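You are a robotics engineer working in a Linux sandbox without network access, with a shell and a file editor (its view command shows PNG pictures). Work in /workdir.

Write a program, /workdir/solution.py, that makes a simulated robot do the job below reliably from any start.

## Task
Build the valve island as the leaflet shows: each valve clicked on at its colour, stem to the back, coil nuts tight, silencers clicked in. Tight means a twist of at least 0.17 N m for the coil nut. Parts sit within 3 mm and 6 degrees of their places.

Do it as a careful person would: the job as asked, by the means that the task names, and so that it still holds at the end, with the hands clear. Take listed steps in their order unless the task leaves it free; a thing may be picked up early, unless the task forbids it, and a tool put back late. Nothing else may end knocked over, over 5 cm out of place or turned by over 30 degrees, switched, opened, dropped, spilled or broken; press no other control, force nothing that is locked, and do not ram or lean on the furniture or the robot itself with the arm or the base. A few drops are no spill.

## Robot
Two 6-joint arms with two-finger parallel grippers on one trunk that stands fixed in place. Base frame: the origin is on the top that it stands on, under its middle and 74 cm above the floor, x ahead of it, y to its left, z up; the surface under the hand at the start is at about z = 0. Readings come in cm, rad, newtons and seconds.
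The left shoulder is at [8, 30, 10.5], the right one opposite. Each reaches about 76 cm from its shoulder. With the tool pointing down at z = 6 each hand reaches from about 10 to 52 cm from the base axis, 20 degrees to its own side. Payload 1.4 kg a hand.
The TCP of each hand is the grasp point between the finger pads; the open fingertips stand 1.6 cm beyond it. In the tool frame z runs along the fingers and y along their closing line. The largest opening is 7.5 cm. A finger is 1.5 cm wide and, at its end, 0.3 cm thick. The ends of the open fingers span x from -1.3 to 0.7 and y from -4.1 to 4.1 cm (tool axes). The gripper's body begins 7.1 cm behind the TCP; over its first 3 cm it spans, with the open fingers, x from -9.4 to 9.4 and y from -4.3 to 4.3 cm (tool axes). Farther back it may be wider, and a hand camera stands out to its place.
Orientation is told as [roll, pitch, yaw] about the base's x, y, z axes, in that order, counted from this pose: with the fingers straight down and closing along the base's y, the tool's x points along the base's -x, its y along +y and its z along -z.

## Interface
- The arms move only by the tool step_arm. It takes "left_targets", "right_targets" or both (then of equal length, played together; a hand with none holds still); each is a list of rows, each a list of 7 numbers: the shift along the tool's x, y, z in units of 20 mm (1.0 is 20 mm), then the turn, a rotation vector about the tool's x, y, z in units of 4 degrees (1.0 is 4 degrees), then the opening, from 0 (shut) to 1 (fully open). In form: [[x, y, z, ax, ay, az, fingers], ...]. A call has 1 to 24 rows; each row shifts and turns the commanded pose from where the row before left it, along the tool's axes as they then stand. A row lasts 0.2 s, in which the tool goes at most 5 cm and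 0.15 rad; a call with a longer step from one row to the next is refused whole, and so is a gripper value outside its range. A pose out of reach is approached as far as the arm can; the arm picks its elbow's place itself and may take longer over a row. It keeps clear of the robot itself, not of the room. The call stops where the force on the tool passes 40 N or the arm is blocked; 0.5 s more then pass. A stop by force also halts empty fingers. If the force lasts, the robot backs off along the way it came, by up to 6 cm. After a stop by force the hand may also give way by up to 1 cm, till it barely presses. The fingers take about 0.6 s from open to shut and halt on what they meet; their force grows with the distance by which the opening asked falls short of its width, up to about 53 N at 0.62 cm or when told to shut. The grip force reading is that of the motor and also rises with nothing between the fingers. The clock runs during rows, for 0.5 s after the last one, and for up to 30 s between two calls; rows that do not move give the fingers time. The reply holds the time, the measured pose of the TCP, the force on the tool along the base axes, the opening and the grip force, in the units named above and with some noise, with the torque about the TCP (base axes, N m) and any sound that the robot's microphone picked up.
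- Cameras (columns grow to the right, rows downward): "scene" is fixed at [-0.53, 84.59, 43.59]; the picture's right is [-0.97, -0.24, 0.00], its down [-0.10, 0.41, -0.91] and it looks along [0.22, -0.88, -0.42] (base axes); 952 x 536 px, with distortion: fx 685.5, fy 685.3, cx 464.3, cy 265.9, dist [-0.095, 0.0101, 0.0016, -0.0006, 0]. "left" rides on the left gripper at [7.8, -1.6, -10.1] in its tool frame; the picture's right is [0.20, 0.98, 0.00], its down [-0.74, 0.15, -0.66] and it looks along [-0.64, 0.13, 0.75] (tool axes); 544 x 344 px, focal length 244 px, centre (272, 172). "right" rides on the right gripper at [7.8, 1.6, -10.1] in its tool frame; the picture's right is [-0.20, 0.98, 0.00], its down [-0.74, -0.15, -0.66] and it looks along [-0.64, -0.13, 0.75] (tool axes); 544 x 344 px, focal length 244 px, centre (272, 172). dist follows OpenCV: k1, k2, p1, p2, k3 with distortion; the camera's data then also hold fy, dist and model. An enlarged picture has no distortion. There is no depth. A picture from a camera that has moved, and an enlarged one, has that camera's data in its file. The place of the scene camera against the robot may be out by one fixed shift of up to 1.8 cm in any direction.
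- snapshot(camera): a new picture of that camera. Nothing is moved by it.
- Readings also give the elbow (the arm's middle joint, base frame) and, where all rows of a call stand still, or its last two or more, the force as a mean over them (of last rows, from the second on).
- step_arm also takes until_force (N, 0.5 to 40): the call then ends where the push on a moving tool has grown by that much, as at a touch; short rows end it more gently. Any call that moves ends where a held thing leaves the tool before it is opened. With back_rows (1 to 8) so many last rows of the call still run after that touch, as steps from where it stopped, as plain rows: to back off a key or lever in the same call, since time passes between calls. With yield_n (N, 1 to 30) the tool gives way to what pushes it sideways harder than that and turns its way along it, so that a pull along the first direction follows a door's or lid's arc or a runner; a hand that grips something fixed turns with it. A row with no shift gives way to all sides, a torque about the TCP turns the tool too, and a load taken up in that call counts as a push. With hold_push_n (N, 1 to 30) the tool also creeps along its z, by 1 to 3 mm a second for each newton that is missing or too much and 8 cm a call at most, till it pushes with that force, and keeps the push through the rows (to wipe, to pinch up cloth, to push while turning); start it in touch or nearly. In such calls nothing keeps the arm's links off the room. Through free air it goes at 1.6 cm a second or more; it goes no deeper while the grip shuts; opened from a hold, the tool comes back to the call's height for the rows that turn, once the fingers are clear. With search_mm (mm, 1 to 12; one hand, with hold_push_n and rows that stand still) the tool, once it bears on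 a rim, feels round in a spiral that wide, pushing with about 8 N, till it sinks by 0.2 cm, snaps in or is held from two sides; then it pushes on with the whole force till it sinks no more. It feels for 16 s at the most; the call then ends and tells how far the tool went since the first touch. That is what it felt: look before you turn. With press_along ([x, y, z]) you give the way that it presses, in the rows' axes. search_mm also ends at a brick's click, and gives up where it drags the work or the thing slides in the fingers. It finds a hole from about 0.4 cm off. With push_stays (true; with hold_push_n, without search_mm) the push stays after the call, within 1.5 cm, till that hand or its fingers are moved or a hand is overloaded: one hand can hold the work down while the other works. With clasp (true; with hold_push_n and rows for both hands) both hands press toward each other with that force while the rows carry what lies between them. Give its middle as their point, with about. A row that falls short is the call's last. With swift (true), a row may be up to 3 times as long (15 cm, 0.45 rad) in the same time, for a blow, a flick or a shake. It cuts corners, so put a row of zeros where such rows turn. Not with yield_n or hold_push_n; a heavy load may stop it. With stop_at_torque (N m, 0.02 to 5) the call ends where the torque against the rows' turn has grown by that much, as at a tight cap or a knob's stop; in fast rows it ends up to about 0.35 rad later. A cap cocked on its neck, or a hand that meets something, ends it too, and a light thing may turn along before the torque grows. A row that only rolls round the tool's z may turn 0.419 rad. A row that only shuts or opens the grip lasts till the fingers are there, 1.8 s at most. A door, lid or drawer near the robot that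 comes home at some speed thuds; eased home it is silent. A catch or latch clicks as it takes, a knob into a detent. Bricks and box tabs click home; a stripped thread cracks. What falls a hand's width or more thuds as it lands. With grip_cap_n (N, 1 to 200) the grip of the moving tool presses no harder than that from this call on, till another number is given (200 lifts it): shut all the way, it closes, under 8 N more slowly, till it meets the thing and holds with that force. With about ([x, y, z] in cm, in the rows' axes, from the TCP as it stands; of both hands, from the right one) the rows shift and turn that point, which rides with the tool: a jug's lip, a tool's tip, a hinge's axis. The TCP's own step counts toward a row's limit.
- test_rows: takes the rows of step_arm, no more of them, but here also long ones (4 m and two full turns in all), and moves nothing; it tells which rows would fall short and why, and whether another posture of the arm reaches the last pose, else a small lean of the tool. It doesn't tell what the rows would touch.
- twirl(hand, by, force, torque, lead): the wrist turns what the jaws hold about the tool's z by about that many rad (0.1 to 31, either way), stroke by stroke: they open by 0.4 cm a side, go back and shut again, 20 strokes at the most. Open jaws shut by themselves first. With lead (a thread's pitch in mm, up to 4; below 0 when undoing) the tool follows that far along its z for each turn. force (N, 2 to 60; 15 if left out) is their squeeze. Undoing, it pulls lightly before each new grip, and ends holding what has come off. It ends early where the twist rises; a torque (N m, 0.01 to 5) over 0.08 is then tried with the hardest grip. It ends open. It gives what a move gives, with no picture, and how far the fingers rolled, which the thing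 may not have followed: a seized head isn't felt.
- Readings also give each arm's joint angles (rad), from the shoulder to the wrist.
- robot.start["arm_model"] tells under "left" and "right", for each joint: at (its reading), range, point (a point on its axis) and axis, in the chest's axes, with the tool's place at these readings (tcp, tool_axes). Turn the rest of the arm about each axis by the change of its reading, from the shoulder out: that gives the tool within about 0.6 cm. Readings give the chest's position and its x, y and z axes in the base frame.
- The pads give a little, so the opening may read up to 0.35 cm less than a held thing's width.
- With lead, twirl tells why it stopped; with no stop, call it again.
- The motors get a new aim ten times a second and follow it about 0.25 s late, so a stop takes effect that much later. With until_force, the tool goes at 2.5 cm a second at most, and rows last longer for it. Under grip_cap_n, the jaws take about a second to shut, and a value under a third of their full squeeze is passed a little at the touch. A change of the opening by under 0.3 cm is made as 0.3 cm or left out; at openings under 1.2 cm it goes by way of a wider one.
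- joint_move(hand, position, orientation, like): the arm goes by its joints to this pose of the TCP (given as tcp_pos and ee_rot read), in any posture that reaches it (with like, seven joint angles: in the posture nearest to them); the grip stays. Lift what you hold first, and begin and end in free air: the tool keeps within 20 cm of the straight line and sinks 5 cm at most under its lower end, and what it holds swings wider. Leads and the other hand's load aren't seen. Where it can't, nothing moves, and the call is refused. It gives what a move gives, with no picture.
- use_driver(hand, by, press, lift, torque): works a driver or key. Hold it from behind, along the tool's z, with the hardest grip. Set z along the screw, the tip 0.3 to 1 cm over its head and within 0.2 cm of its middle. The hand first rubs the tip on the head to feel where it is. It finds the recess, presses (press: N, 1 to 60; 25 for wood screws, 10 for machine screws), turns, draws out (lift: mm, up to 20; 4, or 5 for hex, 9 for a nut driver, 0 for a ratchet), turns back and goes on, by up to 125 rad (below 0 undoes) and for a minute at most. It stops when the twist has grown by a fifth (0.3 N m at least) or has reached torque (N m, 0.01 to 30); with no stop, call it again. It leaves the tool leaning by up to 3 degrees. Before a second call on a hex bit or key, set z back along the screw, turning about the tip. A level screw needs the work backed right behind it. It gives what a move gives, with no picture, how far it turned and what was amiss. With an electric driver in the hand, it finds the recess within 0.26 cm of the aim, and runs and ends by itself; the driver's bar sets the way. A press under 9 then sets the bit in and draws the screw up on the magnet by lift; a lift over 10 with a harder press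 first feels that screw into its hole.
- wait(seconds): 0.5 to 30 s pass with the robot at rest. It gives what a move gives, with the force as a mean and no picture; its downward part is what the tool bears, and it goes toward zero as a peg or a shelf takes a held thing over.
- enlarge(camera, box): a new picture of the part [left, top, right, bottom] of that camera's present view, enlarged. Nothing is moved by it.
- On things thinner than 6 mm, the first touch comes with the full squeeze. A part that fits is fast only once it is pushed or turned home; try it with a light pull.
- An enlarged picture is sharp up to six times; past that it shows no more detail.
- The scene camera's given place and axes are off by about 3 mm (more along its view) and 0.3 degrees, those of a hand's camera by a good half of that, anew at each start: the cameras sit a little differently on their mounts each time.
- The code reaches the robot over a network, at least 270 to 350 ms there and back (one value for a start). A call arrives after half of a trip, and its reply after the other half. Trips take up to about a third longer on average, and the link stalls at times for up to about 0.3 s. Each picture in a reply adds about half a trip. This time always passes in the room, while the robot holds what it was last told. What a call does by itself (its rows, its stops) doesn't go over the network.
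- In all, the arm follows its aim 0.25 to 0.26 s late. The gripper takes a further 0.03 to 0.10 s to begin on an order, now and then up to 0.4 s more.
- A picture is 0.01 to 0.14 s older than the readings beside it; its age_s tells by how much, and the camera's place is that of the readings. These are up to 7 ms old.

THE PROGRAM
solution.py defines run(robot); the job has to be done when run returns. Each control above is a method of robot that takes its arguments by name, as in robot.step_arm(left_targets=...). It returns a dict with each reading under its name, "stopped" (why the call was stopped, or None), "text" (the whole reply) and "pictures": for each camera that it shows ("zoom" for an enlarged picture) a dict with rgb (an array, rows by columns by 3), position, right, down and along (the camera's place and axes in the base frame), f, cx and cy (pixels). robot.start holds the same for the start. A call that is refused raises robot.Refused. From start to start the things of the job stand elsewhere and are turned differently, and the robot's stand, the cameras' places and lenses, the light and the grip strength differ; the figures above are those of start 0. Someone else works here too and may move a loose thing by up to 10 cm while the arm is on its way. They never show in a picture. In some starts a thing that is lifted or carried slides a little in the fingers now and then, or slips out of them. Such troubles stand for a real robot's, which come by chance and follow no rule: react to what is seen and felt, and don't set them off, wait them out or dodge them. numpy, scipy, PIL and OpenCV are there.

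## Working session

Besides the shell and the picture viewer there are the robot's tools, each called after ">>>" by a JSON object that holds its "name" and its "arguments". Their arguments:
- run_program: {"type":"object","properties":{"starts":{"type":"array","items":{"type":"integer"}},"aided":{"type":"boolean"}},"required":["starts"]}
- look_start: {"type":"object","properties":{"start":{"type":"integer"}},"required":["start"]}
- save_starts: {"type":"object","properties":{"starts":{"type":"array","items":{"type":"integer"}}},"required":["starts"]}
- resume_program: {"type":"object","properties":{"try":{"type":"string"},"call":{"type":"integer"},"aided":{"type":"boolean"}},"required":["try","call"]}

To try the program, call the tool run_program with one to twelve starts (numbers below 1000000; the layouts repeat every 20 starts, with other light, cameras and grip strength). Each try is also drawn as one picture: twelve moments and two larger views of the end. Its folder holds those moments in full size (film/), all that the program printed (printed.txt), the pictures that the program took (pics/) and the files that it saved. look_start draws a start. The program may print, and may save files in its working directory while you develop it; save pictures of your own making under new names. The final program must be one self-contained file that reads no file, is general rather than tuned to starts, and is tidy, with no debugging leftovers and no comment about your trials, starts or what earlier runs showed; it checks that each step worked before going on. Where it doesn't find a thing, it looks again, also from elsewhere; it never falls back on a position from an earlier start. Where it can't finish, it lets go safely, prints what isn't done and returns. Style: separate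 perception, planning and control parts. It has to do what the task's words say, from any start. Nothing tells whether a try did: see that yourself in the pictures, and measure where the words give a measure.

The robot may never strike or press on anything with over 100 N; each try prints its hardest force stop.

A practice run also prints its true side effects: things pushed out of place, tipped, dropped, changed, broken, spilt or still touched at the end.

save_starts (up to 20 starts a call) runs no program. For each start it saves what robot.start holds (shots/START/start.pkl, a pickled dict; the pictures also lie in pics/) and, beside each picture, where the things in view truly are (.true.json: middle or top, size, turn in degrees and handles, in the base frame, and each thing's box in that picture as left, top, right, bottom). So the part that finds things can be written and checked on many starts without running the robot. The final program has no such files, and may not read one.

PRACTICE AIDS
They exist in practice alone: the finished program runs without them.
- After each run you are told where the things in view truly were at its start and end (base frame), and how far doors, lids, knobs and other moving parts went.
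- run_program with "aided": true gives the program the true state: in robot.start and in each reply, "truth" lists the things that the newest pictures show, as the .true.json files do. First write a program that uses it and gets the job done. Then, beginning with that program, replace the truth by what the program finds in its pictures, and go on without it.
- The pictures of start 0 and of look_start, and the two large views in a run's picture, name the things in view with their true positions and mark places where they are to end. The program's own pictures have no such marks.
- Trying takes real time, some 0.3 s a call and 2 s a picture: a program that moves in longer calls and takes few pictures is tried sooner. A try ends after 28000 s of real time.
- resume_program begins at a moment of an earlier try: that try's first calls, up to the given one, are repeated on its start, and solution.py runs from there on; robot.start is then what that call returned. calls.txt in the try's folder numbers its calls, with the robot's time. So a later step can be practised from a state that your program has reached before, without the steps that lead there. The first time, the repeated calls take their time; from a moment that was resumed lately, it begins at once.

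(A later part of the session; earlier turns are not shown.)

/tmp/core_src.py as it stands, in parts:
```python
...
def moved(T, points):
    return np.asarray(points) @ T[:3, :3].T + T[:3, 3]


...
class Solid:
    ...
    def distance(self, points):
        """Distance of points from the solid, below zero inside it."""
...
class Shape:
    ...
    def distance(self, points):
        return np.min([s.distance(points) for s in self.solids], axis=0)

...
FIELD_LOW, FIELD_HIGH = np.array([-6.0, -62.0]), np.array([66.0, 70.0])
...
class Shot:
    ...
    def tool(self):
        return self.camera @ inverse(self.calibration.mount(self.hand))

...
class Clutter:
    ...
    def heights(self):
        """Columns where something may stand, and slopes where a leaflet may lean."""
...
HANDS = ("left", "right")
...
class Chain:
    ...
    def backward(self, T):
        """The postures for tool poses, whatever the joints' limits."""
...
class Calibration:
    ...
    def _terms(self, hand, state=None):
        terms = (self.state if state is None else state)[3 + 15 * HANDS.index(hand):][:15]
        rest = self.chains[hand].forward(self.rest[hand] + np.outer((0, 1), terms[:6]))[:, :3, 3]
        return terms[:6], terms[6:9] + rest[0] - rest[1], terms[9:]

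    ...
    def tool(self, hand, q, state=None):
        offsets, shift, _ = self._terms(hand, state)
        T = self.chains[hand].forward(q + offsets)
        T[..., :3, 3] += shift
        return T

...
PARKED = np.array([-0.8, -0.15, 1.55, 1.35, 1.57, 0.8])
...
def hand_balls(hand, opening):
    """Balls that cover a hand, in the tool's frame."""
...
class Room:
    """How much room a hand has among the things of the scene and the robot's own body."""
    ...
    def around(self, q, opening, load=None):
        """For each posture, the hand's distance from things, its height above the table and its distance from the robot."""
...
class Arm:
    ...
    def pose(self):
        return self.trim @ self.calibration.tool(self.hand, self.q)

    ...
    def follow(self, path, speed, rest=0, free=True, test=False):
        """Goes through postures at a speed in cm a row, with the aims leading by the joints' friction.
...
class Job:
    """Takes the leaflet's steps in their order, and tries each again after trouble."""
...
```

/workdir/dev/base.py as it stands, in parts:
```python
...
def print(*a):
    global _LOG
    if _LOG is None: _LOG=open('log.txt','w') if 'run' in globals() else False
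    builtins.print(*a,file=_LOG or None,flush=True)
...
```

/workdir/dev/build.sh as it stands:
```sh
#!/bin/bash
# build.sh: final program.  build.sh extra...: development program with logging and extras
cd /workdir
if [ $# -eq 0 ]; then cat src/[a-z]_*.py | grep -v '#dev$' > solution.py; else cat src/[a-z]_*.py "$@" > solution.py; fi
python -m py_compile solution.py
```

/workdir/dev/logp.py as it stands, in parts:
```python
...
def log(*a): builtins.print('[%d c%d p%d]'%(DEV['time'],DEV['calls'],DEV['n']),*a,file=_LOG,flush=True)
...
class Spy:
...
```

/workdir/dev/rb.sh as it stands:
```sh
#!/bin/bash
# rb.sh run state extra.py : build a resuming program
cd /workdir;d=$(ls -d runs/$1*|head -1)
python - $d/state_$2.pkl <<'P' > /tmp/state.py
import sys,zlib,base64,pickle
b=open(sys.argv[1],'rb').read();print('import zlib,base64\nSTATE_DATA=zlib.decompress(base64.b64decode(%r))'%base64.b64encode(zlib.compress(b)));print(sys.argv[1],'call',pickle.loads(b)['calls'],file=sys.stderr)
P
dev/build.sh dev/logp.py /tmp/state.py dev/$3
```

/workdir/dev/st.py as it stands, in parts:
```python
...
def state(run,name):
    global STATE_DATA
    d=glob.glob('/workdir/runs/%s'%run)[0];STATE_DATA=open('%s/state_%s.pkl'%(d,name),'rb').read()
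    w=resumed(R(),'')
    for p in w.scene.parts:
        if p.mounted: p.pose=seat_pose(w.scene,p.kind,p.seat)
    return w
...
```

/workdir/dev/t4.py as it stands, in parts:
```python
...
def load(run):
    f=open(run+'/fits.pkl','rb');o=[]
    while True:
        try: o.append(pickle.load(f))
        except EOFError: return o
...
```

```bash
cd /workdir; cat runs/042_start32/log.txt | cut -c1-330; echo; sed -n 1,30p runs/041_start32/log.txt | cut -c1-250
```

```text
[0 c52 p18] STATE survey
[143 c54 p18]     play 21 pos [49.31  7.93  4.67] q [ 418.  998.  628. 1367. 1516.  492.] lead [  7.  16. -11.  47.  -2.  12.] first [-1172. -1108.   887.     1.    46.   288.] F [-7.3, 4.1, -2.4]
[143 c55 p19] take gasket left shift [ 0.44 -0.52  0.07] tilt 0 open 5.0 q 0.93 TRUTH [48.2, 8.8, 1.6] yaw -90.0 tilt 0 err [ 0.2  -0.6   0.06] -> 5.8
[146 c57 p19]     play 7 pos [52.24  6.53  4.62] q [ 422. 1061.  504. 1317. 1529.  507.] lead [  8.  27. -22. 216.   5.   3.] first [  1. -41. 101. 104.  -3.  -5.] F [-9.3, 4.9, -4.0]
[149 c59 p19]     play 9 pos [49.37  7.84  2.62] q [ 425. 1034.  643. 1340. 1534.  499.] lead [  6.  -1.  -6. 138. -13. -12.] first [   2.   19. -128.   72.   -1.   -4.] F [6.6, -2.2, 0.0]
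[149 c59 p19]   settle to [48.4   8.2   2.76] [ 424. 1039.  635. 1389. 1524.  498.] fr [[-1.0, 13.0, -14.0, 54.0, -5.0, -4.0], [8.0, 14.0, 8.0, 36.0, 8.0, 8.0]]
[151 c60 p19]     play 4 pos [48.95  8.11  2.93] q [ 421. 1035.  633. 1370. 1526.  499.] lead [  1.  15. -10.  72.  -7.  -4.] first [ -7.  28. -16.  94. -12.  -4.] F [-5.8, 1.7, -2.0]
[153 c61 p19]     play 4 pos [48.73  8.23  2.61] q [ 422. 1044.  629. 1381. 1527.  496.] lead [ 3.  6. -4. 62. -6. -2.] first [ 9. 20.  2. 92. -6. -2.] F [-2.2, 0.4, -0.5]
[154 c62 p19]     play 4 pos [48.76  8.11  2.77] q [ 424. 1037.  637. 1373. 1527.  494.] lead [ 2. 10. -9. 70. -4. -2.] first [  8.  -1.  -2. 103.  -4.  -2.] F [-1.6, 1.1, -2.3]
[157 c63 p19]     play 2 pos [48.99  7.98  2.99] q [ 425. 1035.  628. 1370. 1528.  496.] lead [ 1. 12. -0. 73. -6. -3.] first [ 1. 12. -0. 73. -6. -3.] F [-4.2, 2.4, 0.2]
[157 c63 p19]   at grasp [ 0.36 -0.09  0.01] width 2.94 3.0 14.8
[160 c64 p19]     play 10 pos [53.25  5.99  4.31] q [ 424. 1082.  477. 1285. 1528.  495.] lead [  1.  23. -35. 248.  -5.  -3.] first [  1. -22. 124. 183.  -5.  -3.] F [-11.9, 6.2, -5.6]
[160 c65 p20]   grip q 0.76 share 0.98 [ 0.65 -0.09  0.1  -0.39  2.62  0.28]

[135 c52 p18] survey ['left', 'right'] [False, True, True, False, False, False, True, True, True, False, True, True, False, False, True, True, True, True]
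[135 c52 p18] STATE survey
[166 c55 p19] take gasket left shift [ 0.55 -0.56  0.09] tilt 0 open 5.0 q 0.91 TRUTH [48.2, 8.8, 1.6] yaw -90.0 tilt 0 err [ 0.31 -0.64  0.08] -> 5.8
[184 c63 p19]   at grasp [ 0.84 -0.32  0.14] width 2.16 3.0 15.1
[184 c63 p19] TROUBLE the gasket was not gripped well
[192 c69 p20] leaning 0.18 0.29 [ 6.84 32.56  7.63]
[192 c69 p20] locate failed 0.18 1.00 [48.51  8.16  1.68] TRUTH [48.5, 9.9, 2.1] yaw -29.0 tilt 90 err [ 0.01 -1.74 -0.42]
[192 c69 p20] TROUBLE the gasket is not where it was
[202 c73 p21] find gasket [48.51  8.16  0.  ] 1 1
[206 c76 p22] find gasket [48.51 17.16  0.  ] 1 1
[211 c79 p23] find gasket [48.51 -0.84  0.  ] 1 1
[221 c83 p24] find gasket [57.51  8.16  0.  ] 1 1
[227 c86 p25] find gasket [39.51  8.16  0.  ] 1 1
[235 c89 p26] find gasket [44.1  -2.29  0.  ] 1 0
[251 c94 p27] take gasket right shift [0.27 0.07 0.02] tilt 14 open 5.0 q 0.92 TRUTH [48.3, -3.1, 1.6] yaw -92.0 tilt 0 err [ 0.12 -0.03  0.01] -> 5.8
[262 c101 p27]   at grasp [ 0.02 -0.06 -0.43] width 2.94 3.0 14.9
[265 c103 p28]   grip q 0.78 share 0.99 [-0.19  0.04 -0.68  0.59  0.29 -1.91]
[271 c106 p29]   grip q 0.78 share 0.99 [-0.01 -0.03  0.01  0.68 -0.2   0.47]
[280 c111 p29] TROUBLE the gasket cannot be mounted from its grip
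[283 c114 p30] find gasket [ 38.   -29.36   0.  ] 1 0
[297 c119 p31] take gasket left shift [ 0.34 -0.4   0.05] tilt 14 open 5.0 q 0.94 TRUTH [48.2, 2.8, 1.6] yaw -90.0 tilt 0 err [ 0.13 -0.46  0.05] -> 5.8
[308 c126 p31]   at grasp [ 0.08 -0.04  0.02] width 2.94 3.0 13.5
[310 c128 p32]   grip q 0.79 share 0.97 [ 0.03 -0.11 -0.09  1.04  0.63 -0.58]
[315 c131 p33]   grip q 0.89 share 0.97 [ 0.01  0.02 -0.01  1.1  -0.19 -0.08]
[322 c136 p34]   grip q 0.89 share 0.97 [ 0.03  0.01 -0.03  0.56 -0.07 -0.06]
[322 c136 p34]   over [-0.02 -0.14  1.69 -0.7  -0.26  0.14] TRUTH [29.2, 3.5, 4.5] yaw -90.0 tilt 1 err [ 0.01 -0.2  -0.01]
[328 c139 p34]   entered [-0.14  0.1   0.45  0.42  0.3  -0.17] [-1.8, 1.8, 4.5]
[334 c143 p35]   off seat gasket q 0.97 0.96 share 0.96 [-0.02  0.03 -0.01  0.23 -0.02 -0.18] TRUTH [29.2, 3.6, 2.8] yaw -90.0 tilt 0 err [ 0.01 -0.13 -0.01]
[334 c143 p35] STATE p1
[351 c149 p36] leaning 0.00 0.01 [21.84 -1.62  1.89]
```

View /workdir/runs/042_start32/film.png

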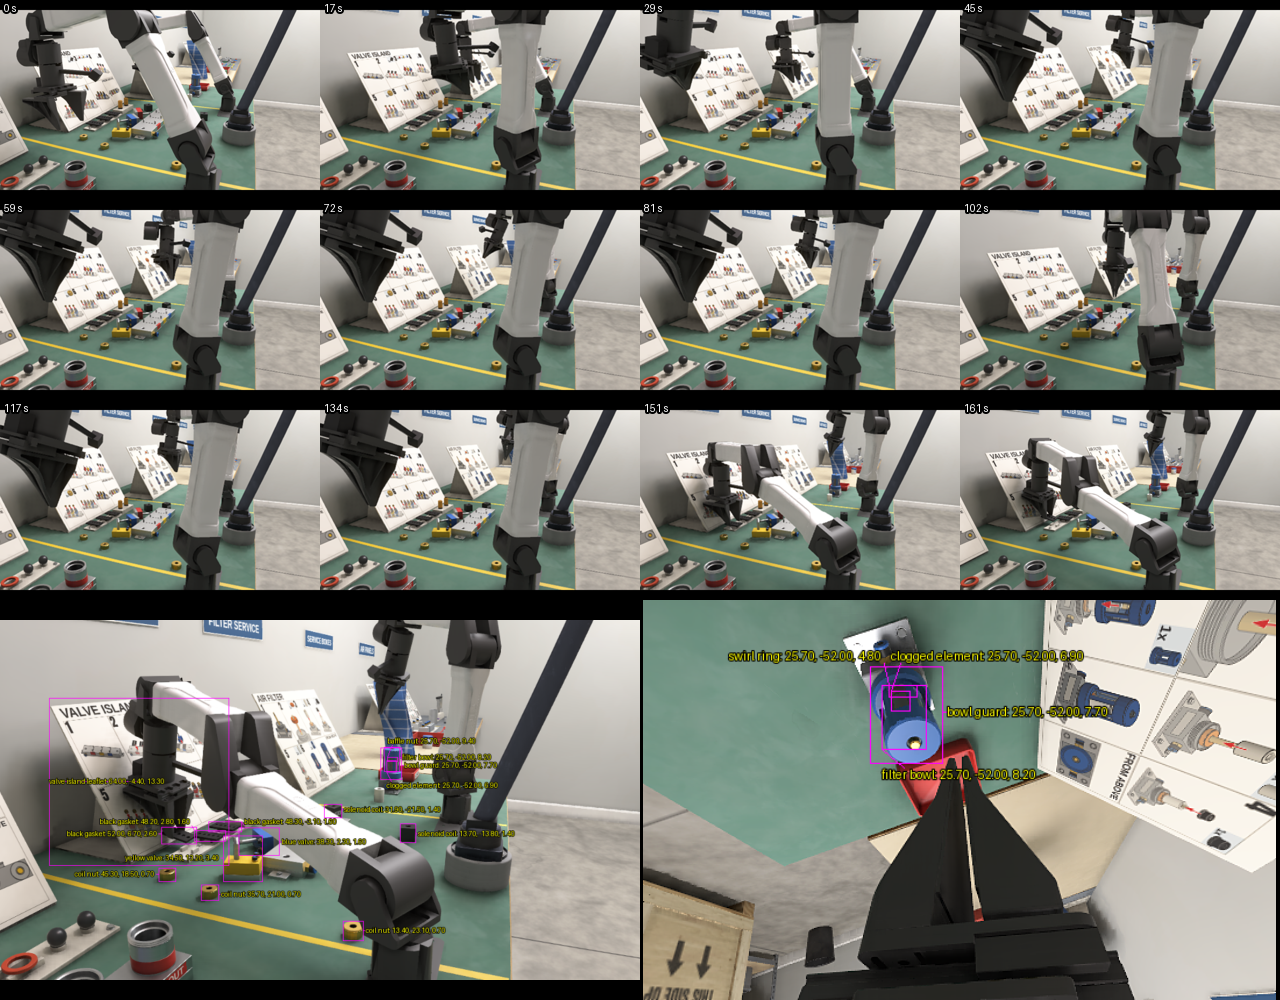

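```bash
cd /workdir; cat src/e_scene.py
```

```text
# ======================================================================================
# Perception: the scene as it is known from all pictures
# ======================================================================================

GOOD_PART, FAIR_PART, GOOD_MANIFOLD = 0.55, 0.4, 0.55
WORK_ZONE = 37
LOOKS = {"brass": ["brass", "glare"]}


class Part:
    """A part. While it is held, grip is its pose in the tool's frame and width is the fingers' opening.

    Once it is mounted, seat is its y on the manifold; it is home when it has clicked, and firm when that is checked.
    """

    def __init__(self, kind, pose, quality):
        self.kind, self.pose, self.quality = kind, pose, quality
        self.grip, self.width, self.mishaps = None, None, 0
        self.seat, self.home, self.firm = None, False, False
        self.turns, self.proud, self.label = 0.0, 0.0, np.zeros(4)

    @property
    def mounted(self):
        return self.seat is not None

    @property
    def middle(self):
        return moved(self.pose, self.kind.body)

    @property
    def label_known(self):
        second, first = np.sort(self.label)[-2:]
        return first - second > 1.2

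    def weigh_label(self, shot, others):
        """Adds a picture's evidence on a coil's label, and turns the pose so that the label is on its -x face."""
        self.label += label_evidence(shot, self.pose, others)
        side = int(self.label.argmax())
        self.pose, self.label = self.pose @ spins(4)[side], np.roll(self.label, -side)


class Clutter:
    """What else stands on the table: wherever no picture has shown the bare mat, or a known thing, behind a place."""

    CELL = 0.5
    LEVELS = np.array([0.3, 1.0, 2.0, 3.5, 5.0, 7.0, 9.0, 11.0, 13.0])

    def __init__(self):
        axes = [np.arange(low, high, self.CELL) for low, high in zip(FIELD_LOW, FIELD_HIGH)]
        self.upright = np.stack(np.meshgrid(*axes, self.LEVELS, indexing="ij"), -1).astype(np.float32)
        self.leaning = self.upright + np.outer(self.LEVELS / LEAFLET_SLOPE, X).astype(np.float32)
        self.unseen = np.ones((2, *self.upright.shape[:3]), bool)
        self._field = None

    def carve(self, shot, known, held=()):
        mat = cv2.morphologyEx((shot.colours.like("mat") > 0.5).astype(np.uint8), cv2.MORPH_OPEN, round_kernel(5))
        tape = (shot.colours.like("yellow") > 0.3) & cv2.dilate(mat, round_kernel(21))
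        floor = cv2.morphologyEx(mat | tape | shot.covered(known), cv2.MORPH_CLOSE, round_kernel(5))
        floor = (floor > 0) & ~shot.covered(shot.hand_bodies() + list(held))
        for points, unseen in zip((self.upright, self.leaning), self.unseen):
            pixels = shot.pixels(points[unseen])
            free = shot.view.inside(pixels)
            free[free] = floor[tuple(pixels[free, ::-1].astype(int).T)]
            unseen[unseen] = ~free
        self._field = None

    def heights(self):
        """Columns where something may stand, and slopes where a leaflet may lean."""
        columns = np.r_[0, self.LEVELS[1:], self.LEVELS[-1] + 1][np.cumprod(self.unseen[0], axis=2).sum(2)]
        columns = ndimage.grey_opening(columns, size=(2, 2))
        leaning = ndimage.binary_opening(self.unseen[1].all(2), np.ones((3, 16)))
        leaning[:int((24 - FIELD_LOW[0]) / self.CELL)] = False
        columns[ndimage.binary_dilation(leaning, np.ones((11, 3)))] = 0
        behind = np.cumsum(np.cumsum(leaning, axis=0) > 0, axis=0) * self.CELL
        return np.where(behind > 0, np.minimum(behind * LEAFLET_SLOPE, 27), columns)

    def distance(self, points):
        if self._field is None:
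            heights = self.heights()[..., None]
            empty = (np.arange(64) * self.CELL > heights) | (heights == 0)
            self._field = (ndimage.distance_transform_edt(empty) * self.CELL - 0.25).astype(np.float32)
        index = (points - np.r_[FIELD_LOW, 0]) / self.CELL
        return ndimage.map_coordinates(self._field, index.T, order=1, mode="nearest")


class Scene:
    def __init__(self, calibration):
        self.calibration = calibration
        self.colours, self.manifold_shape, self.rack = None, None, None
        self.parts, self.clutter, self.last_seen = [], Clutter(), {}

    @property
    def manifold(self):
        return self.calibration.manifold()

    def fixtures(self):
        return [(self.manifold_shape, self.manifold)] + ([] if self.rack is None else [(RACK, self.rack)])

    def bodies(self, without=None):
        """The known things, but for the table and for what is held."""
        return self.fixtures() + [(p.kind.shape, p.pose) for p in self.parts if p is not without and p.grip is None]

    def surroundings(self, shot, without=None):
        """Everything that shows in a shot, but for one part."""
        held = [(p.kind.shape, shot.tool @ p.grip) for p in self.parts if p.grip is not None and p is not without]
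        return shot.hand_bodies() + self.bodies(without) + held + [(TABLE, np.eye(4))]

    def loose(self, kind):
        return [p for p in self.parts if p.kind is kind and not p.mounted]

    def missing(self, kind):
        return NEEDED[kind] - sum(p.kind is kind for p in self.parts)

    def forget(self, part, place, fallen):
        """Notes that a part is lost near a place."""
        self.parts.remove(part)
        self.last_seen[part.kind] = (place, fallen)

    def fit_held(self, shot, part):
        """A held part's pose in the tool's frame: near where it was, unless it fits clearly better farther off."""
        lever, others, best = adjoint(inverse(part.grip)), self.surroundings(shot, part), None
        for shift, swing, turn in ((0.15, 1.5, 0.8), (0.4, 7, 1.5), (0.9, 16, 3)):
            if swing < 10 or best.quality < 0.72:
                doubt = lever @ spread((shift, 0.12, shift), np.array([turn, swing, turn]) * DEG) @ lever.T
                fit = fit_part(shot, part.kind.shape, shot.tool @ part.grip, doubt, others)
                best = fit if best is None or fit.quality > best.quality + 0.04 else best
        log("  grip", "q %.2f share %.2f" % (best.quality, best.share), to_step(inverse(shot.tool) @ best.pose @ inverse(part.grip)) * (1, 1, 1, 57, 57, 57))  #dev
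        show(shot, best, part.kind.name)  #dev
        return inverse(shot.tool) @ best.pose if best.quality > FAIR_PART else part.grip

    def fit_slid(self, shot, part):
        """The pose in the tool's frame of a part that has slid down in the fingers and hangs by some other piece."""
        others = self.surroundings(shot, part)
        fit = max((fit_leaning(shot, part.kind, shifted(shot.tool @ part.grip, -drop * Z), others) for drop in range(4)),
                  key=lambda fit: fit.quality)
        show(shot, fit, part.kind.name)  #dev
        log("  slid", "q %.2f" % fit.quality, truth_of(part, fit.pose))  #dev
        return inverse(shot.tool) @ (fit.pose if fit.quality > FAIR_PART else shifted(shot.tool @ part.grip, -1.5 * Z))

    def fit_seated(self, shot, part):
        """Fits a part that has been let go at a seat: on its guides, unless it fits clearly better off them."""
        seat, others = self.manifold @ part.kind.seated(part.seat), self.surroundings(shot, part)
        guided, loose = (fit_part(shot, part.kind.shape, shifted(seat, 0.2 * Z), doubt, others) for doubt in (
            spread((0.04, 0.04, 0.35), (DEG, DEG, 3 * DEG)), spread((0.4, 0.4, 0.5), 7 * DEG)))
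        fit = loose if loose.quality > guided.quality + 0.06 else guided
        show(shot, fit, part.kind.name)  #dev
        log("  off seat", part.kind.name, "q %.2f %.2f share %.2f" % (guided.quality, loose.quality, fit.share), to_step(inverse(seat) @ fit.pose) * (1, 1, 1, 57, 57, 57), truth_of(part, fit.pose))  #dev
        fit.quality *= fit.share > 0.3
        return fit

    def off_seat(self, shot, part, fit):
        """Takes in a fit of a part at a seat. Returns the part's small step from the seat."""
        part.pose = fit.pose
        if part.kind is COIL:
            part.weigh_label(shot, self.surroundings(shot, part))
        return to_step(inverse(self.manifold @ part.kind.seated(part.seat)) @ part.pose) * (1, 1, 1, 1, 1, not part.kind.round)

    def find_manifold(self, shots):
        """Looks for the manifold by its tabs and takes in the best sight of it."""
        lever = adjoint(frame((-3.4, 0, DECK)))
        doubt, sights = lever @ spread((0.3, 0.3, 0.8), (4 * DEG, 4 * DEG, 2 * DEG)) @ lever.T, []
        for shot in shots:
            others = shot.hand_bodies() + [(TABLE, np.eye(4))]
            for pose, order in manifold_guesses(shot):
                if self.colours in (None, order):
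                    fit = fit_model(shot.view, shot.camera, manifold_shape(order), pose, doubt, others)
                    if fit.quality > GOOD_MANIFOLD and fit.count > 100:
                        sights.append((fit.quality * math.sqrt(fit.count), fit, shot, order))
        if not sights:
            return False
        _, fit, shot, order = max(sights, key=lambda sight: sight[0])
        if self.colours is None:
            self.colours, self.manifold_shape = order, manifold_shape(order)
            self.calibration.state[:3] = *fit.pose[:2, 3], math.atan2(fit.pose[1, 0], fit.pose[0, 0])
        self._learn(shot, fit)
        return True

    def sight_manifold(self, shot):
        """Fits the manifold where it is expected, and learns from that where the camera is."""
        doubt = 6 * self.calibration.doubt(shot.hand, shot.q)
        island, members = self.manifold_shape, [self.manifold_shape]
        for part in self.parts:
            if part.firm and part.kind in VALVES.values():
                island = island.joined(part.kind.shape, part.kind.seated(part.seat))
                members.append(part.kind.shape)
        others = [body for body in self.surroundings(shot) if body[0] not in members]
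        fit = fit_model(shot.view, shot.camera, island, self.manifold, doubt, others)
        show(shot, fit)  #dev
        if fit.quality > GOOD_MANIFOLD and fit.count > 80:
            self._learn(shot, fit)
        return shot.sighted is not None

    def _learn(self, shot, fit):
        seen = inverse(shot.camera) @ fit.pose
        self.calibration.learn(shot.hand, shot.q, seen, fit.covariance)
        shot.sighted = self.calibration.blend(shot.hand, shot.q, seen, fit.covariance)
        for part in self.parts:
            if part.firm:
                part.pose = self.manifold @ part.kind.seated(part.seat)

    def _ways(self, kind, place, fallen):
        """The ways in which a part that is seen at a place may rest, each with the height of what carries it."""
        at_rack = kind is GASKET if self.rack is None else self._off_rack(place) < 2.5
        levels = {0.0}
        if fallen:
            firm = [(p.kind.shape, p.pose) for p in self.parts if p.mounted] + self.fixtures()
            depths = [cast(firm, place * (1, 1, 0) + offset + 20 * Z, -Z[None])[0][0] for offset in (0, X, -X, Y, -Y)]
            levels |= {round(20 - depth, 1) for depth in depths if np.isfinite(depth)}
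        ways = {(n, level) for n in range(len(kind.rests) if fallen else kind.usual) for level in levels}
        if kind is SILENCER or (kind is GASKET and at_rack):
            ways.discard((0, 0.0))
        if at_rack and kind.stored:
            ways.add((0, kind.stored))
        return sorted(ways)

    def _judge(self, kind, pose, shots):
        """Fits a guess in the first shot and checks it in the two others that show it best."""
        def fitted(shot, start, shift, yaw):
            return fit_part(shot, kind.shape, start, resting_doubt(start, shift, yaw), self.surroundings(shot))

        fits = [fitted(shots[0], pose, 0.25, 7 * DEG)]
        pose, middle = fits[0].pose, moved(fits[0].pose, kind.body)
        if fits[0].quality < 0.7 * GOOD_PART or fits[0].share < 0.5:
            return 0.0, pose
        corners = moved(pose, kind.shape.solids[0].corners)
        showing = [s for s in shots[1:] if s.sees(corners).mean() > 0.8]
        showing.sort(key=lambda s: np.linalg.norm(s.camera[:3, 3] - middle))
        fits += [fit for fit in (fitted(s, pose, 0.2, 4 * DEG) for s in showing[:2]) if fit.share > 0.6]
        places = np.array([moved(fit.pose, kind.body) for fit in fits])
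        qualities = np.array([fit.quality for fit in fits])
        mean = np.average(places, axis=0, weights=qualities ** 2 + 1e-9)
        scatter = np.linalg.norm(places - mean, axis=1).mean()
        return (qualities.mean() + qualities.max()) / 2 - 0.3 * max(0, scatter - 0.12), shifted(pose, mean - middle)

    def identify(self, kinds, place, shots, fallen):
        """The part that best explains a patch of colour in the first shot, or None."""
        others, found = self.surroundings(shots[0])[:-1], []
        for kind in kinds:
            for pose, way in resting_guesses(shots[0], kind, place, self._ways(kind, place, fallen), others):
                quality, pose = self._judge(kind, pose, shots)
                found.append(Part(kind, pose, quality - (way >= kind.usual) * (0.22 if kind is NUT else 0.04)))
        best = max(found, key=lambda part: part.quality, default=None)
        return best if best and best.quality > GOOD_PART else None

    def search(self, shots, wanted=tuple(NEEDED), near=None, fallen=False):
        """Looks in shots for the wanted parts that are missing: in the work zone, or round a place."""
        hidden = [shot.covered(self.surroundings(shot), but=("mat", "white", "deck", "mirror")) for shot in shots]
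        for colour in dict.fromkeys(kind.colour for kind in wanted if self.missing(kind) > 0):
            kinds = [kind for kind in NEEDED if kind.colour == colour]
            seeds = [(shot, place) for shot, mask in zip(shots, hidden) for look in LOOKS.get(colour, [colour])
                     for place in patches(shot, look, mask) if self._may_lie_at(place, near)]
            seeds.sort(key=lambda seed: np.linalg.norm(seed[0].camera[:3, 3] - seed[1]))
            found, refused = [], []
            for shot, place in seeds:
                ray = unit(place - shot.camera[:3, 3])[None]
                if (np.isfinite(cast([(p.kind.shape, p.pose) for p in found], shot.camera[:3, 3], ray)[0][0])
                        or sum(np.linalg.norm(place - other) < 2 for other in refused) >= 4):
                    continue
                part = self.identify(kinds, place, [shot] + [s for s in shots if s is not shot], fallen)
                if part and self._has_room(part):
                    found.append(part)
                else:
                    refused.append(place)
            for part in sorted(found, key=lambda p: -p.quality):
                if self.missing(part.kind) > 0 and self._has_room(part):
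                    part.mishaps = int(fallen)
                    self.parts.append(part)
                    for shot in shots if part.kind is COIL else ():
                        part.weigh_label(shot, self.surroundings(shot, part))

    def _has_room(self, part):
        """Whether the core of a part that was found lies outside all known things."""
        body = part.kind.body
        core = moved(part.pose, body + np.vstack([share * (part.kind.shape.solids[0].corners - body) for share in (0, 0.5)]))
        return all(shape.distance(moved(inverse(pose), core)).min() > -0.05 for shape, pose in self.bodies())

    def _may_lie_at(self, place, near):
        x, y, _ = moved(inverse(self.manifold), place)
        if near is not None:
            return np.linalg.norm(place - near) < 16
        return abs(y) < WORK_ZONE and x < 29 and np.linalg.norm(place[:2]) > 5

    def _find_rack(self, shots):
        """Fits the rack under the gaskets that it holds, and drops those that it turns out not to hold."""
        sights, raised = [], [p for p in self.loose(GASKET) if p.pose[2, 3] > 1]
        for gasket, post in itertools.product(raised, POSTS):
            pose = frame(gasket.pose[:3, 3] * (1, 1, 0), self.manifold[:3, :3]) @ frame(-Y * post)
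            for shot in sorted(shots, key=lambda s: -s.sees(moved(pose, RACK.skin[::10])).mean())[:2]:
                fit = fit_model(shot.view, shot.camera, RACK, pose, resting_doubt(pose, 0.3, 2 * DEG), self.surroundings(shot))
                sights.append((fit.quality * math.sqrt(fit.count), fit.quality, fit.pose))
        _, quality, pose = max(sights, key=lambda sight: sight[0], default=(0, 0, None))
        if quality > 0.45:
            self.rack = pose
            self.parts = [p for p in self.parts if p not in raised or self._off_rack(p.middle) < 0.7]

    def _off_rack(self, place):
        return RACK.distance(moved(inverse(self.rack), place[None]))[0]

    def take_stock(self, shots):
        """Finds the rack and the parts in shots of the whole table, and notes what else stands on it."""
        self.search(shots, [GASKET])
        self._find_rack(shots)
        for _ in range(2):
            self.search(shots)
        self.carve(shots)

    def carve(self, shots):
        for shot in shots:
            held = [(p.kind.shape, shot.tool @ p.grip) for p in self.parts if p.grip is not None]
            self.clutter.carve(shot, self.bodies(), held)
```

```bash
cd /workdir; ls runs/042_start32 runs/042_start32/film runs/042_start32/pics; cat dev/st.py dev/rp.py | head -80; grep -i leaflet -r shots/12/pics/*scene*.true.json | head -3; python - <<'P'
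import json,glob
for s in (12,0,1,5):
    for f in glob.glob('/workdir/shots/%d/pics/*scene*true.json'%s):
        d=json.load(open(f))
        for o in (d if isinstance(d,list) else d.get('things',d)):
            if 'leaflet' in str(o.get('name')): print(s,o)
P
```

```text
runs/042_start32:
calls.txt
f019.jpg
f020.jpg
film
film.png
fits.pkl
log.txt
pics
printed.txt
solution.py
state_survey.pkl

runs/042_start32/film:
00_0s.png
01_17s.png
02_29s.png
03_45s.png
04_59s.png
05_72s.png
06_81s.png
07_102s.png
08_117s.png
09_134s.png
10_151s.png
11_161s.png

runs/042_start32/pics:
074_zoom.json
074_zoom.png
086_zoom.json
086_zoom.png
from lib import *
_l=open('/workdir/dev/logp.py').read()
DEV={}
exec(_l[_l.index('def load_state'):_l.index('def err(')].replace('Spy(robot)','robot'))
class R: start=None
def state(run,name):
    global STATE_DATA
    d=glob.glob('/workdir/runs/%s'%run)[0];STATE_DATA=open('%s/state_%s.pkl'%(d,name),'rb').read()
    w=resumed(R(),'')
    for p in w.scene.parts:
        if p.mounted: p.pose=seat_pose(w.scene,p.kind,p.seat)
    return w
def fits(run):
    out=[];f=open('/workdir/runs/%s/fits.pkl'%run,'rb')
    while True:
        try: out.append(pickle.load(f))
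        except EOFError: return out
# replay of a run's survey from its saved pictures
from st import *
import re as _re
def truth(start):
    t=open('/workdir/layouts.txt').read().split('--- start ')[1+start%20].split('\n')[1:];o=[]
    for l in t:
        m=_re.match(r'\s+(.*?) (\[.*?\]) (\[.*?\]) (\S+) (\S+)',l)
        if m: o.append(({'black gasket':'gasket','solenoid coil':'coil'}.get(m[1],m[1]),np.array(eval(m[2])),float(m[4]),float(m[5])))
    return o
def pic(p):
    d=json.load(open(p[:-4]+'.json'));d['rgb']=cv2.imread(p)[:,:,::-1].copy();return d
def replay(run):
    w=state(run,'survey');sc=w.scene;n=DEV['n'];sc.parts=[];sc.rack=None;sc.clutter=Clutter()
    P=[p for p in sorted(glob.glob('/workdir/runs/%s/pics/*.png'%run)) if '/000_' not in p][:n];shots=[];bal={}
    for p in P:
        h='left' if 'left' in p else 'right';s=Shot(pic(p),h,0.4,w.calibration,bal.get(h));bal[h]=s.view.balance;shots.append(s)
    for s in shots: sc.sight_manifold(s)
    return w,shots
def report(w,start):
    T=truth(start);o=[]
    for p in w.scene.parts:
        c=moved(p.pose,p.kind.shape.middle);t=min((t for t in T if t[0]==p.kind.name),key=lambda t:np.linalg.norm(t[1]-c));e=np.linalg.norm(t[1]-c)
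        if e>.7 or p.quality<.66: o.append('%s %s q%.2f err %.1f'%(p.kind.name,c.round(1),p.quality,e))
    return 'rack' if w.scene.rack is not None else 'NORACK',[(k.name,w.scene.missing(k)) for k in NEEDED if w.scene.missing(k)],o
if __name__=='__main__':
    for run in sys.argv[1:]:
        t=time.time();w,shots=replay(run);w.scene.take_stock(shots);print(run,*report(w,int(run.split('start')[1])),'%ds'%(time.time()-t),flush=True)
1 {'name': 'air filter leaflet', 'centre': [47.6, -34.0, 13.3], 'size': [42.0, 19.3, 26.5], 'yaw': -90.0, 'tilt': 0, 'foot_top_z': [0.0, 26.5], 'box': [316, 61, 470, 239]}
```

```bash
cd /workdir; grep -A30 -- "--- start 12" layouts.txt | head -32; grep "valve island leaflet" layouts.txt | head -20; cd dev; cat > h7.py <<'P'
from rp import *
w=state('041_start32','survey');sc=w.scene
H=sc.clutter.heights();x=np.arange(FIELD_LOW[0],FIELD_HIGH[0],.5);y=np.arange(FIELD_LOW[1],FIELD_HIGH[1],.5)
print(FIELD_LOW,FIELD_HIGH)
np.set_printoptions(linewidth=250,precision=0)
print('     ',x[(x>48)&(x<66)][::2])
for yy in range(-28,30,3):
    j=np.argmin(abs(y-yy));print('%4d'%yy,H[(x>48)&(x<66),j][::2])
room=Room(sc,'left',dict.fromkeys(HANDS,PARKED))
np.set_printoptions(precision=2)
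for q in ([418,998,628,1367,1516,492],[422,1061,504,1317,1529,507],[425,1034,643,1340,1534,499],[424,1039,635,1389,1524,498],[424,1082,477,1285,1528,495]):
    q=np.array(q)/1000;T=w.calibration.tool('left',q);c=hand_balls('left',5.0);P=moved(T,c[:,:3]);d=sc.clutter.distance(P)-c[:,3];i=d.argmin();print(q,T[:3,3],room.around(q[None],5.0).T,d[i],P[i],c[i], 'far',P[:,0].max())
P
python h7.py
```

```text
--- start 12
   black gasket [48.2, 2.8, 1.6] [3.0, 5.6, 0.4] -90.0 0 
   black gasket [48.2, 8.8, 1.6] [3.0, 5.6, 0.4] -90.0 0 
   black gasket [48.3, -3.1, 1.6] [3.0, 5.6, 0.4] -92.0 0 
   blue valve [38.3, 2.3, 1.6] [3.2, 5.6, 6.7] 50.0 90 
   coil nut [13.4, 23.1, 0.7] [2.4, 2.4, 1.3] -106.0 0 
   coil nut [35.7, 21.0, 0.7] [2.4, 2.4, 1.3] -80.0 0 
   coil nut [45.3, 18.5, 0.7] [2.4, 2.4, 1.3] -14.0 0 
   red valve [37.2, -7.8, 1.6] [3.2, 5.6, 6.7] -144.0 90 
   silencer [48.2, -14.2, 2.9] [1.9, 1.9, 5.0] -90.0 0 
   silencer [48.2, -9.2, 2.9] [1.9, 1.9, 5.0] -90.0 0 
   solenoid coil [13.7, -13.8, 1.4] [2.8, 2.8, 2.8] 102.0 0 
   solenoid coil [31.9, -21.5, 1.4] [2.8, 2.8, 2.8] -108.0 0 
   solenoid coil [38.4, -16.2, 1.4] [2.8, 2.8, 2.8] -39.0 0 
   valve ball [43.7, 36.0, 2.1] [2.2, 2.2, 2.2] -90.0 0 
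   valve ball [43.7, 40.4, 2.1] [2.2, 2.2, 2.2] -90.0 0 
   yellow valve [34.5, 13.2, 3.4] [3.2, 5.6, 6.7] -71.0 0 
--- start 13
   black gasket [48.2, -3.2, 1.6] [3.0, 5.6, 0.4] -90.0 0 
   black gasket [48.2, 2.8, 1.6] [3.0, 5.6, 0.4] -90.0 0 
   black gasket [48.2, 8.8, 1.6] [3.0, 5.6, 0.4] -90.0 0 
   blue valve [38.9, 5.3, 1.6] [3.2, 5.6, 6.7] -105.0 90 
   coil nut [22.1, 18.5, 0.7] [2.4, 2.4, 1.3] -160.0 0 
   coil nut [23.3, 10.6, 0.7] [2.4, 2.4, 1.3] -27.0 0 
   coil nut [46.4, 20.8, 0.7] [2.4, 2.4, 1.3] 136.0 0 
   red valve [35.3, -9.6, 1.6] [3.2, 5.6, 6.7] 118.0 90 
   silencer [48.2, -14.2, 2.9] [1.9, 1.9, 5.0] -90.0 0 
   silencer [51.9, -12.0, 0.9] [1.9, 1.9, 5.0] -92.0 91 
   solenoid coil [26.2, -20.2, 1.4] [2.8, 2.8, 2.8] 73.0 0 
   solenoid coil [34.4, -20.9, 1.4] [2.8, 2.8, 2.8] -83.0 0 
   solenoid coil [42.7, -18.8, 1.4] [2.8, 2.8, 2.8] 166.0 0 
[ -6. -62.] [66. 70.]
      [48. 50. 50. 52. 52. 54. 54. 56. 56. 58. 58. 60. 60. 62. 62. 64. 64. 66.]
 -28 [0. 0. 0. 0. 0. 0. 0. 0. 0. 0. 0. 0. 0. 0. 0. 0. 0. 0.]
 -25 [ 0.  0.  0.  0.  0.  0.  0.  0.  1.  3.  5.  7.  9. 10. 12. 14. 16. 18.]
 -22 [ 0.  0.  0.  0.  0.  0.  0.  0.  1.  3.  5.  7.  9. 10. 12. 14. 16. 18.]
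 -19 [ 0.  0.  0.  0.  0.  0.  0.  0.  1.  3.  5.  7.  9. 10. 12. 14. 16. 18.]
 -16 [ 0.  0.  0.  0.  0.  0.  0.  0.  0.  0.  2.  4.  6.  8. 10. 11. 13. 15.]
 -13 [ 0.  0.  0.  0.  0.  0.  0. 14.  0.  0.  1.  3.  5.  7.  9. 10. 12. 14.]
 -10 [ 0.  0.  0.  0.  0.  0.  0.  0.  0.  0.  1.  3.  5.  7.  9. 10. 12. 14.]
  -7 [ 0.  0.  0.  0.  0.  0.  0.  1.  3.  5.  7.  9. 10. 12. 14. 16. 18. 20.]
  -4 [ 0.  0.  0.  0.  0.  0.  0.  1.  3.  5.  7.  9. 10. 12. 14. 16. 18. 20.]
  -1 [ 0.  0.  0.  0.  0.  0.  0.  2.  4.  6.  8. 10. 11. 13. 15. 17. 19. 21.]
   2 [ 0.  0.  0.  0.  0.  0.  0.  2.  4.  6.  8. 10. 11. 13. 15. 17. 19. 21.]
   5 [ 0.  0.  0.  0.  0.  0.  0.  2.  4.  6.  8. 10. 11. 13. 15. 17. 19. 21.]
   8 [ 0.  0.  0.  0.  0.  0.  0.  2.  4.  6.  8. 10. 11. 13. 15. 17. 19. 21.]
  11 [ 0.  0.  0.  0.  0.  0.  0.  2.  4.  6.  8. 10. 11. 13. 15. 17. 19. 21.]
  14 [ 0.  0.  0.  0.  0.  0.  0.  2.  4.  6.  8. 10. 11. 13. 15. 17. 19. 21.]
  17 [ 0.  0.  0.  0.  0.  0.  0.  0.  0.  1.  3.  5.  7.  9. 10. 12. 14. 16.]
  20 [0. 0. 0. 0. 0. 0. 0. 0. 0. 0. 0. 0. 0. 0. 0. 0. 0. 0.]
  23 [0. 0. 0. 0. 0. 0. 0. 0. 0. 0. 0. 0. 0. 0. 0. 0. 0. 0.]
  26 [0. 0. 0. 0. 0. 0. 0. 0. 0. 0. 0. 0. 0. 0. 0. 0. 0. 0.]
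  29 [0. 0. 0. 0. 0. 0. 0. 0. 0. 0. 0. 0. 0. 0. 0. 0. 0. 0.]
[0.42 1.   0.63 1.37 1.52 0.49] [49.31  7.95  4.67] [[ 0.75  2.94 13.22]] 0.9532147407531738 [58.37 12.99 10.62] [-9.4  4.8 -5.6  0.4] far 58.391413883687186
[0.42 1.06 0.5  1.32 1.53 0.51] [52.26  6.54  4.62] [[-0.61  2.75 14.14]] -0.40679997447878125 [60.58 11.92 11.29] [-9.4  4.8 -5.6  0.4] far 60.66709886757222
[0.42 1.03 0.64 1.34 1.53 0.5 ] [49.4   7.85  2.62] [[-0.35  0.97 13.69]] -0.15458236038684847 [58.54 12.74  8.57] [-9.4  4.8 -5.6  0.4] far 58.57166875191237
[0.42 1.04 0.64 1.39 1.52 0.5 ] [48.4   8.2   2.77] [[ 0.19  1.16 12.95]] 0.38564101457595823 [57.84  3.42  8.33] [-9.4 -4.8 -5.6  0.4] far 57.8468557538104
[0.42 1.08 0.48 1.28 1.53 0.49] [53.25  6.    4.31] [[-0.94  2.39 14.51]] -0.7435009777545929 [61.25 10.93 12.01] [-9.4  4.3 -6.4  0.5] far 61.41166176073641
```

View /workdir/runs/042_start32/film/11_161s.png

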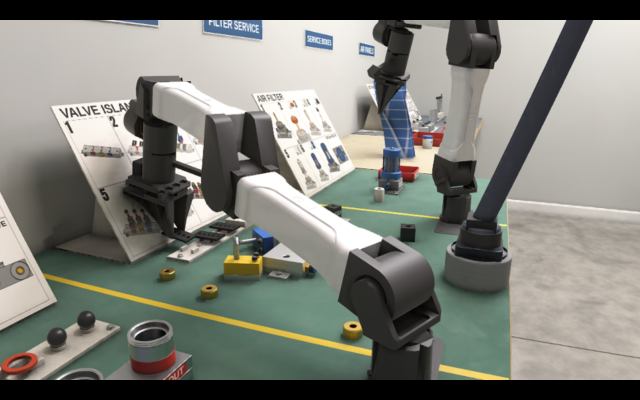

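```bash
cd /workdir; cat > dev/e16.py <<'P'
def run(robot):
    j=Job(Spy(robot));w=j.fitter;a=w.arms['left'];w.arm=a;r=j.robot
    log('limits',a.chain.limits.tolist(),'crook',a.chain.crook,a.chain.lengths,a.chain.tool)
    def show_(t):
        log(t,'q',(a.q*1000).round(),'J',a.reply['left_joint angles'],'lead',((a.chain.backward(a.aim)-a.q)*1000).round(),'F',a.reply['left_ft_force'],a.reply['left_torque'],'pos',a.pose[:3,3])
        log('    ',[l for l in a.reply['text'].split('\n') if not l.startswith(('left_','right_','chest','time'))])
    a.opening=5.0
    # free air, high above the table: same elbow and wrist, shoulder raised
    for q in ([0.42,0.3,1.2,1.3,1.52,.5],[0.42,0.7,0.63,1.37,1.52,.5],[0.42,0.76,0.5,1.44,1.52,.5],[0.42,0.76,0.45,1.5,1.52,.5],[0.42,0.7,0.63,1.37,1.52,.5],[.418,.998,.628,1.38,1.516,.492]):
        a.follow(np.array([q]),2.0,rest=2,free=False);show_(str(q))
    for k in range(1,7):
        q=np.array([.418,.998,.628,1.38,1.516,.492])+k/6*np.array([4,63,-124,63,13,15])/1000
        a.follow(q[None],2.0,rest=2,free=False);show_('step %d'%k)
P
dev/rb.sh 041_start32 survey e16.py
```

```text
runs/041_start32/state_survey.pkl call 52
```

>>> {"name": "resume_program", "arguments": {"try": "041_start32", "call": 52, "aided": true}}

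```text
start 32: the program ran to its end; ended at 168 s after 13 calls; force stops 0; side effects: island leaflet is still touched; picture: runs/043_start32/film.png
truly, at the start (base frame, cm): black gasket middle [48.2, 8.8, 1.6], turned -90.0 degrees; solenoid coil middle [13.7, -13.8, 1.4], turned 102.0 degrees; black gasket middle [48.2, 2.8, 1.6], turned -90.0 degrees; solenoid coil middle [38.4, -16.2, 1.4], turned -39.0 degrees; black gasket middle [48.3, -3.1, 1.6], turned -92.0 degrees; red valve middle [37.2, -7.8, 1.6], turned -144.0 degrees; coil nut middle [13.4, 23.1, 0.7], turned -106.0 degrees; yellow valve middle [34.5, 13.2, 3.4], turned -71.0 degrees; coil nut middle [35.7, 21.0, 0.7], turned -80.0 degrees; blue valve middle [38.3, 2.3, 1.6], turned 50.0 degrees; coil nut middle [45.3, 18.5, 0.7], turned -14.0 degrees; silencer middle [48.2, -9.2, 2.9], turned -90.0 degrees; silencer middle [48.2, -14.2, 2.9], turned -90.0 degrees; valve ball middle [43.7, 36.0, 2.1], turned -90.0 degrees; valve ball middle [43.7, 40.4, 2.1], turned -90.0 degrees; red gasket middle [43.7, 45.4, 1.6], turned -90.0 degrees
truly, at the end (base frame, cm): black gasket middle [48.2, 8.8, 1.6], turned -90.0 degrees; solenoid coil middle [13.7, -13.8, 1.4], turned 102.0 degrees; black gasket middle [48.2, 2.8, 1.6], turned -90.0 degrees; black gasket middle [48.3, -3.1, 1.6], turned -92.0 degrees; solenoid coil middle [31.9, -21.5, 1.4], turned -108.0 degrees; red valve middle [37.2, -7.8, 1.6], turned -144.0 degrees; coil nut middle [13.4, 23.1, 0.7], turned -106.0 degrees; yellow valve middle [34.5, 13.2, 3.4], turned -71.0 degrees; coil nut middle [35.7, 21.0, 0.7], turned -80.0 degrees; blue valve middle [38.3, 2.3, 1.6], turned 50.0 degrees; coil nut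 middle [45.3, 18.5, 0.7], turned -14.0 degrees; silencer middle [48.2, -9.2, 2.9], turned -90.0 degrees; baffle nut middle [25.7, -52.0, 9.4], turned -90.0 degrees; filter bowl middle [25.7, -52.0, 8.2], turned -90.0 degrees; bowl guard middle [25.7, -52.0, 7.7], turned -90.0 degrees; valve island leaflet middle [63.5, -4.2, 13.3], turned -89.0 degrees
```

```bash
cd /workdir; cat runs/043_start32/log.txt | cut -c1-330
```

```text
[0 c52 p18] limits [[-2.58309, 3.01942], [-1.53589, 2.05949], [0.03491, 3.05433], [-1.53589, 1.53589], [0.03491, 3.10669], [-2.05949, 2.05949]] crook -0.2404523514342094 [np.float64(26.401825694447723), np.float64(25.22105667889432), np.float64(7.399437632798952)] [ 4.4  -0.01 16.63]
[142 c54 p18] [0.42, 0.3, 1.2, 1.3, 1.52, 0.5] q [ 417.  302. 1192. 1300. 1518.  497.] J [0.417, 0.3, 0.0, 1.194, 1.299, 1.518, 0.497] lead [  9.  14. -13.  -9.  -9.  -3.] F [-3.2, 1.9, -2.0] [0.04, 0.03, 0.06] pos [39.95 12.35 18.75]
[142 c54 p18]      ["left joints allow a turn about the tool's z of: [2.618, -1.571]"]
[146 c55 p18] [0.42, 0.7, 0.63, 1.37, 1.52, 0.5] q [ 418.  703.  611. 1376. 1519.  505.] J [0.419, 0.703, 0.0, 0.609, 1.377, 1.518, 0.504] lead [ 8. 13. -2.  4.  8.  8.] F [-6.7, 3.3, -4.8] [-0.01, -0.06, 0.0] pos [48.98  8.08 18.3 ]
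[146 c55 p18]      ["left joints allow a turn about the tool's z of: [2.618, -1.571]"]
[148 c56 p18] [0.42, 0.76, 0.5, 1.44, 1.52, 0.5] q [ 419.  735.  531. 1384. 1519.  504.] J [0.419, 0.737, 0.0, 0.529, 1.386, 1.52, 0.504] lead [  7.  41. -53.  66.   8. -10.] F [-5.8, 3.4, -5.0] [-0.09, -0.14, 0.02] pos [49.85  7.64 18.99]
[148 c56 p18]      ["left joints allow a turn about the tool's z of: [2.618, -1.571]"]
[151 c57 p18] [0.42, 0.76, 0.45, 1.5, 1.52, 0.5] q [ 420.  775.  485. 1393. 1519.  502.] J [0.419, 0.771, 0.0, 0.492, 1.389, 1.518, 0.503] lead [  7.   1. -56. 117.   8.  -8.] F [5.5, -1.9, 1.7] [-0.19, -0.31, 0.0] pos [50.41  7.37 18.41]
[151 c57 p18]      ["left joints allow a turn about the tool's z of: [0.175, -1.571]"]
[153 c58 p18] [0.42, 0.7, 0.63, 1.37, 1.52, 0.5] q [ 418.  710.  642. 1362. 1518.  499.] J [0.419, 0.709, 0.0, 0.648, 1.36, 1.518, 0.501] lead [  6. -23. -10.  -1.   9.  -5.] F [7.6, -3.0, 3.7] [0.0, 0.06, 0.03] pos [48.97  8.13 17.16]
[153 c58 p18]      ["left joints allow a turn about the tool's z of: [2.618, -1.571]"]
[157 c59 p18] [0.418, 0.998, 0.628, 1.38, 1.516, 0.492] q [ 421.  999.  608. 1369. 1514.  493.] J [0.421, 0.998, 0.0, 0.607, 1.368, 1.513, 0.494] lead [ 0. 15. -2. 21. -9. -8.] F [0.8, -0.3, 1.9] [0.03, -0.08, 0.01] pos [49.53  7.63  5.09]
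[157 c59 p18]      ["left joints allow a turn about the tool's z of: [2.618, -1.571]"]
[158 c60 p18] step 1 q [ 415. 1023.  562. 1359. 1516.  497.] J [0.415, 1.023, 0.0, 0.564, 1.36, 1.517, 0.497] lead [-6.  1. 24. 42.  9. 11.] F [0.7, -0.9, 1.0] [-0.08, -0.17, -0.05] pos [50.58  7.48  5.04]
[158 c60 p18]      ["left joints allow a turn about the tool's z of: [2.618, -1.571]"]
[160 c61 p18] step 2 q [ 421. 1027.  608. 1375. 1517.  499.] J [0.421, 1.026, 0.0, 0.609, 1.375, 1.517, 0.499] lead [  5. -21. -19.  36.  10.   7.] F [7.9, -3.5, 0.7] [-0.05, -0.01, -0.02] pos [49.27  7.8   3.82]
[160 c61 p18]      ["left joints allow a turn about the tool's z of: [2.618, -1.571]"]
[161 c62 p18] step 3 q [ 414. 1019.  560. 1350. 1516.  497.] J [0.415, 1.018, 0.0, 0.562, 1.347, 1.517, 0.497] lead [ -4.  26. -15.  72.  13.  16.] F [-9.2, 3.2, -2.7] [-0.17, -0.3, -0.01] pos [50.88  7.42  5.25]
[161 c62 p18]      ["left joints allow a turn about the tool's z of: [2.618, -1.571]"]
[163 c63 p18] step 4 q [ 421. 1040.  521. 1313. 1518.  507.] J [0.421, 1.045, 0.0, 0.508, 1.321, 1.518, 0.508] lead [  6.  16.   3. 120.  14.   8.] F [-8.2, 3.7, -3.7] [-0.26, -0.51, -0.03] pos [52.11  6.48  5.22]
[163 c63 p18]      ["left joints allow a turn about the tool's z of: [0.349, -1.571]"]
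[165 c64 p18] step 5 q [ 427. 1053.  523. 1327. 1536.  506.] J [0.426, 1.058, 0.0, 0.515, 1.332, 1.534, 0.506] lead [  1.  14.   4. 116.  -2.  -8.] F [-4.5, 1.7, -1.7] [-0.14, -0.54, 0.04] pos [51.7   6.66  4.53]
[165 c64 p18]      ["left joints allow a turn about the tool's z of: [2.618, -1.571]"]
[167 c65 p18] step 6 q [ 422. 1059.  517. 1337. 1532.  518.] J [0.421, 1.061, 0.0, 0.513, 1.339, 1.531, 0.518] lead [-10.  18. -34. 116. -14.   3.] F [1.9, -1.2, 0.5] [-0.07, -0.47, -0.02] pos [51.65  6.85  4.42]
[167 c65 p18]      ["left joints allow a turn about the tool's z of: [2.618, -1.571]"]
```

```bash
cd /workdir; cat > dev/e16.py <<'P'
def run(robot):
    j=Job(Spy(robot));w=j.fitter;a=w.arms['left'];w.arm=a;r=j.robot
    log('offsets',(w.calibration._terms('left')[0]*1000).round(),(w.calibration._terms('right')[0]*1000).round())
    def show_(t):
        log(t,'q',(a.q*1000).round(),'lead',((a.chain.backward(a.aim)-a.q)*1000).round(),'F',a.reply['left_ft_force'],a.reply['left_torque'],'pos',a.pose[:3,3])
    a.opening=5.0
    for s,e in ((.3,1.2),(.5,.9),(.6,.7),(.65,.6),(.7,.5)):
        for p in (1.25,1.35,1.42,1.5):
            a.follow(np.array([[0.42,s,e,p,1.52,.5]]),2.0,rest=3,free=False);show_('%.2f %.2f'%(e,p))
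    a.follow(np.array([[0.42,.3,1.2,1.3,1.52,.5]]),2.0,rest=3,free=False)
    a.follow(PARKED[None],3.0,rest=1)
    a=w.arms['right'];w.arm=a
    def show_(t):
        log(t,'q',(a.q*1000).round(),'lead',((a.chain.backward(a.aim)-a.q)*1000).round(),'F',a.reply['right_ft_force'],a.reply['right_torque'],'pos',a.pose[:3,3])
    for s,e in ((.3,1.2),(.65,.6),(.7,.5)):
        for p in (1.25,1.35,1.42,1.5):
            a.follow(np.array([[0.42,s,e,p,1.52,.5]]),2.0,rest=3,free=False);show_('%.2f %.2f'%(e,p))
P
dev/rb.sh 041_start32 survey e16.py
```

```text
runs/041_start32/state_survey.pkl call 52
```

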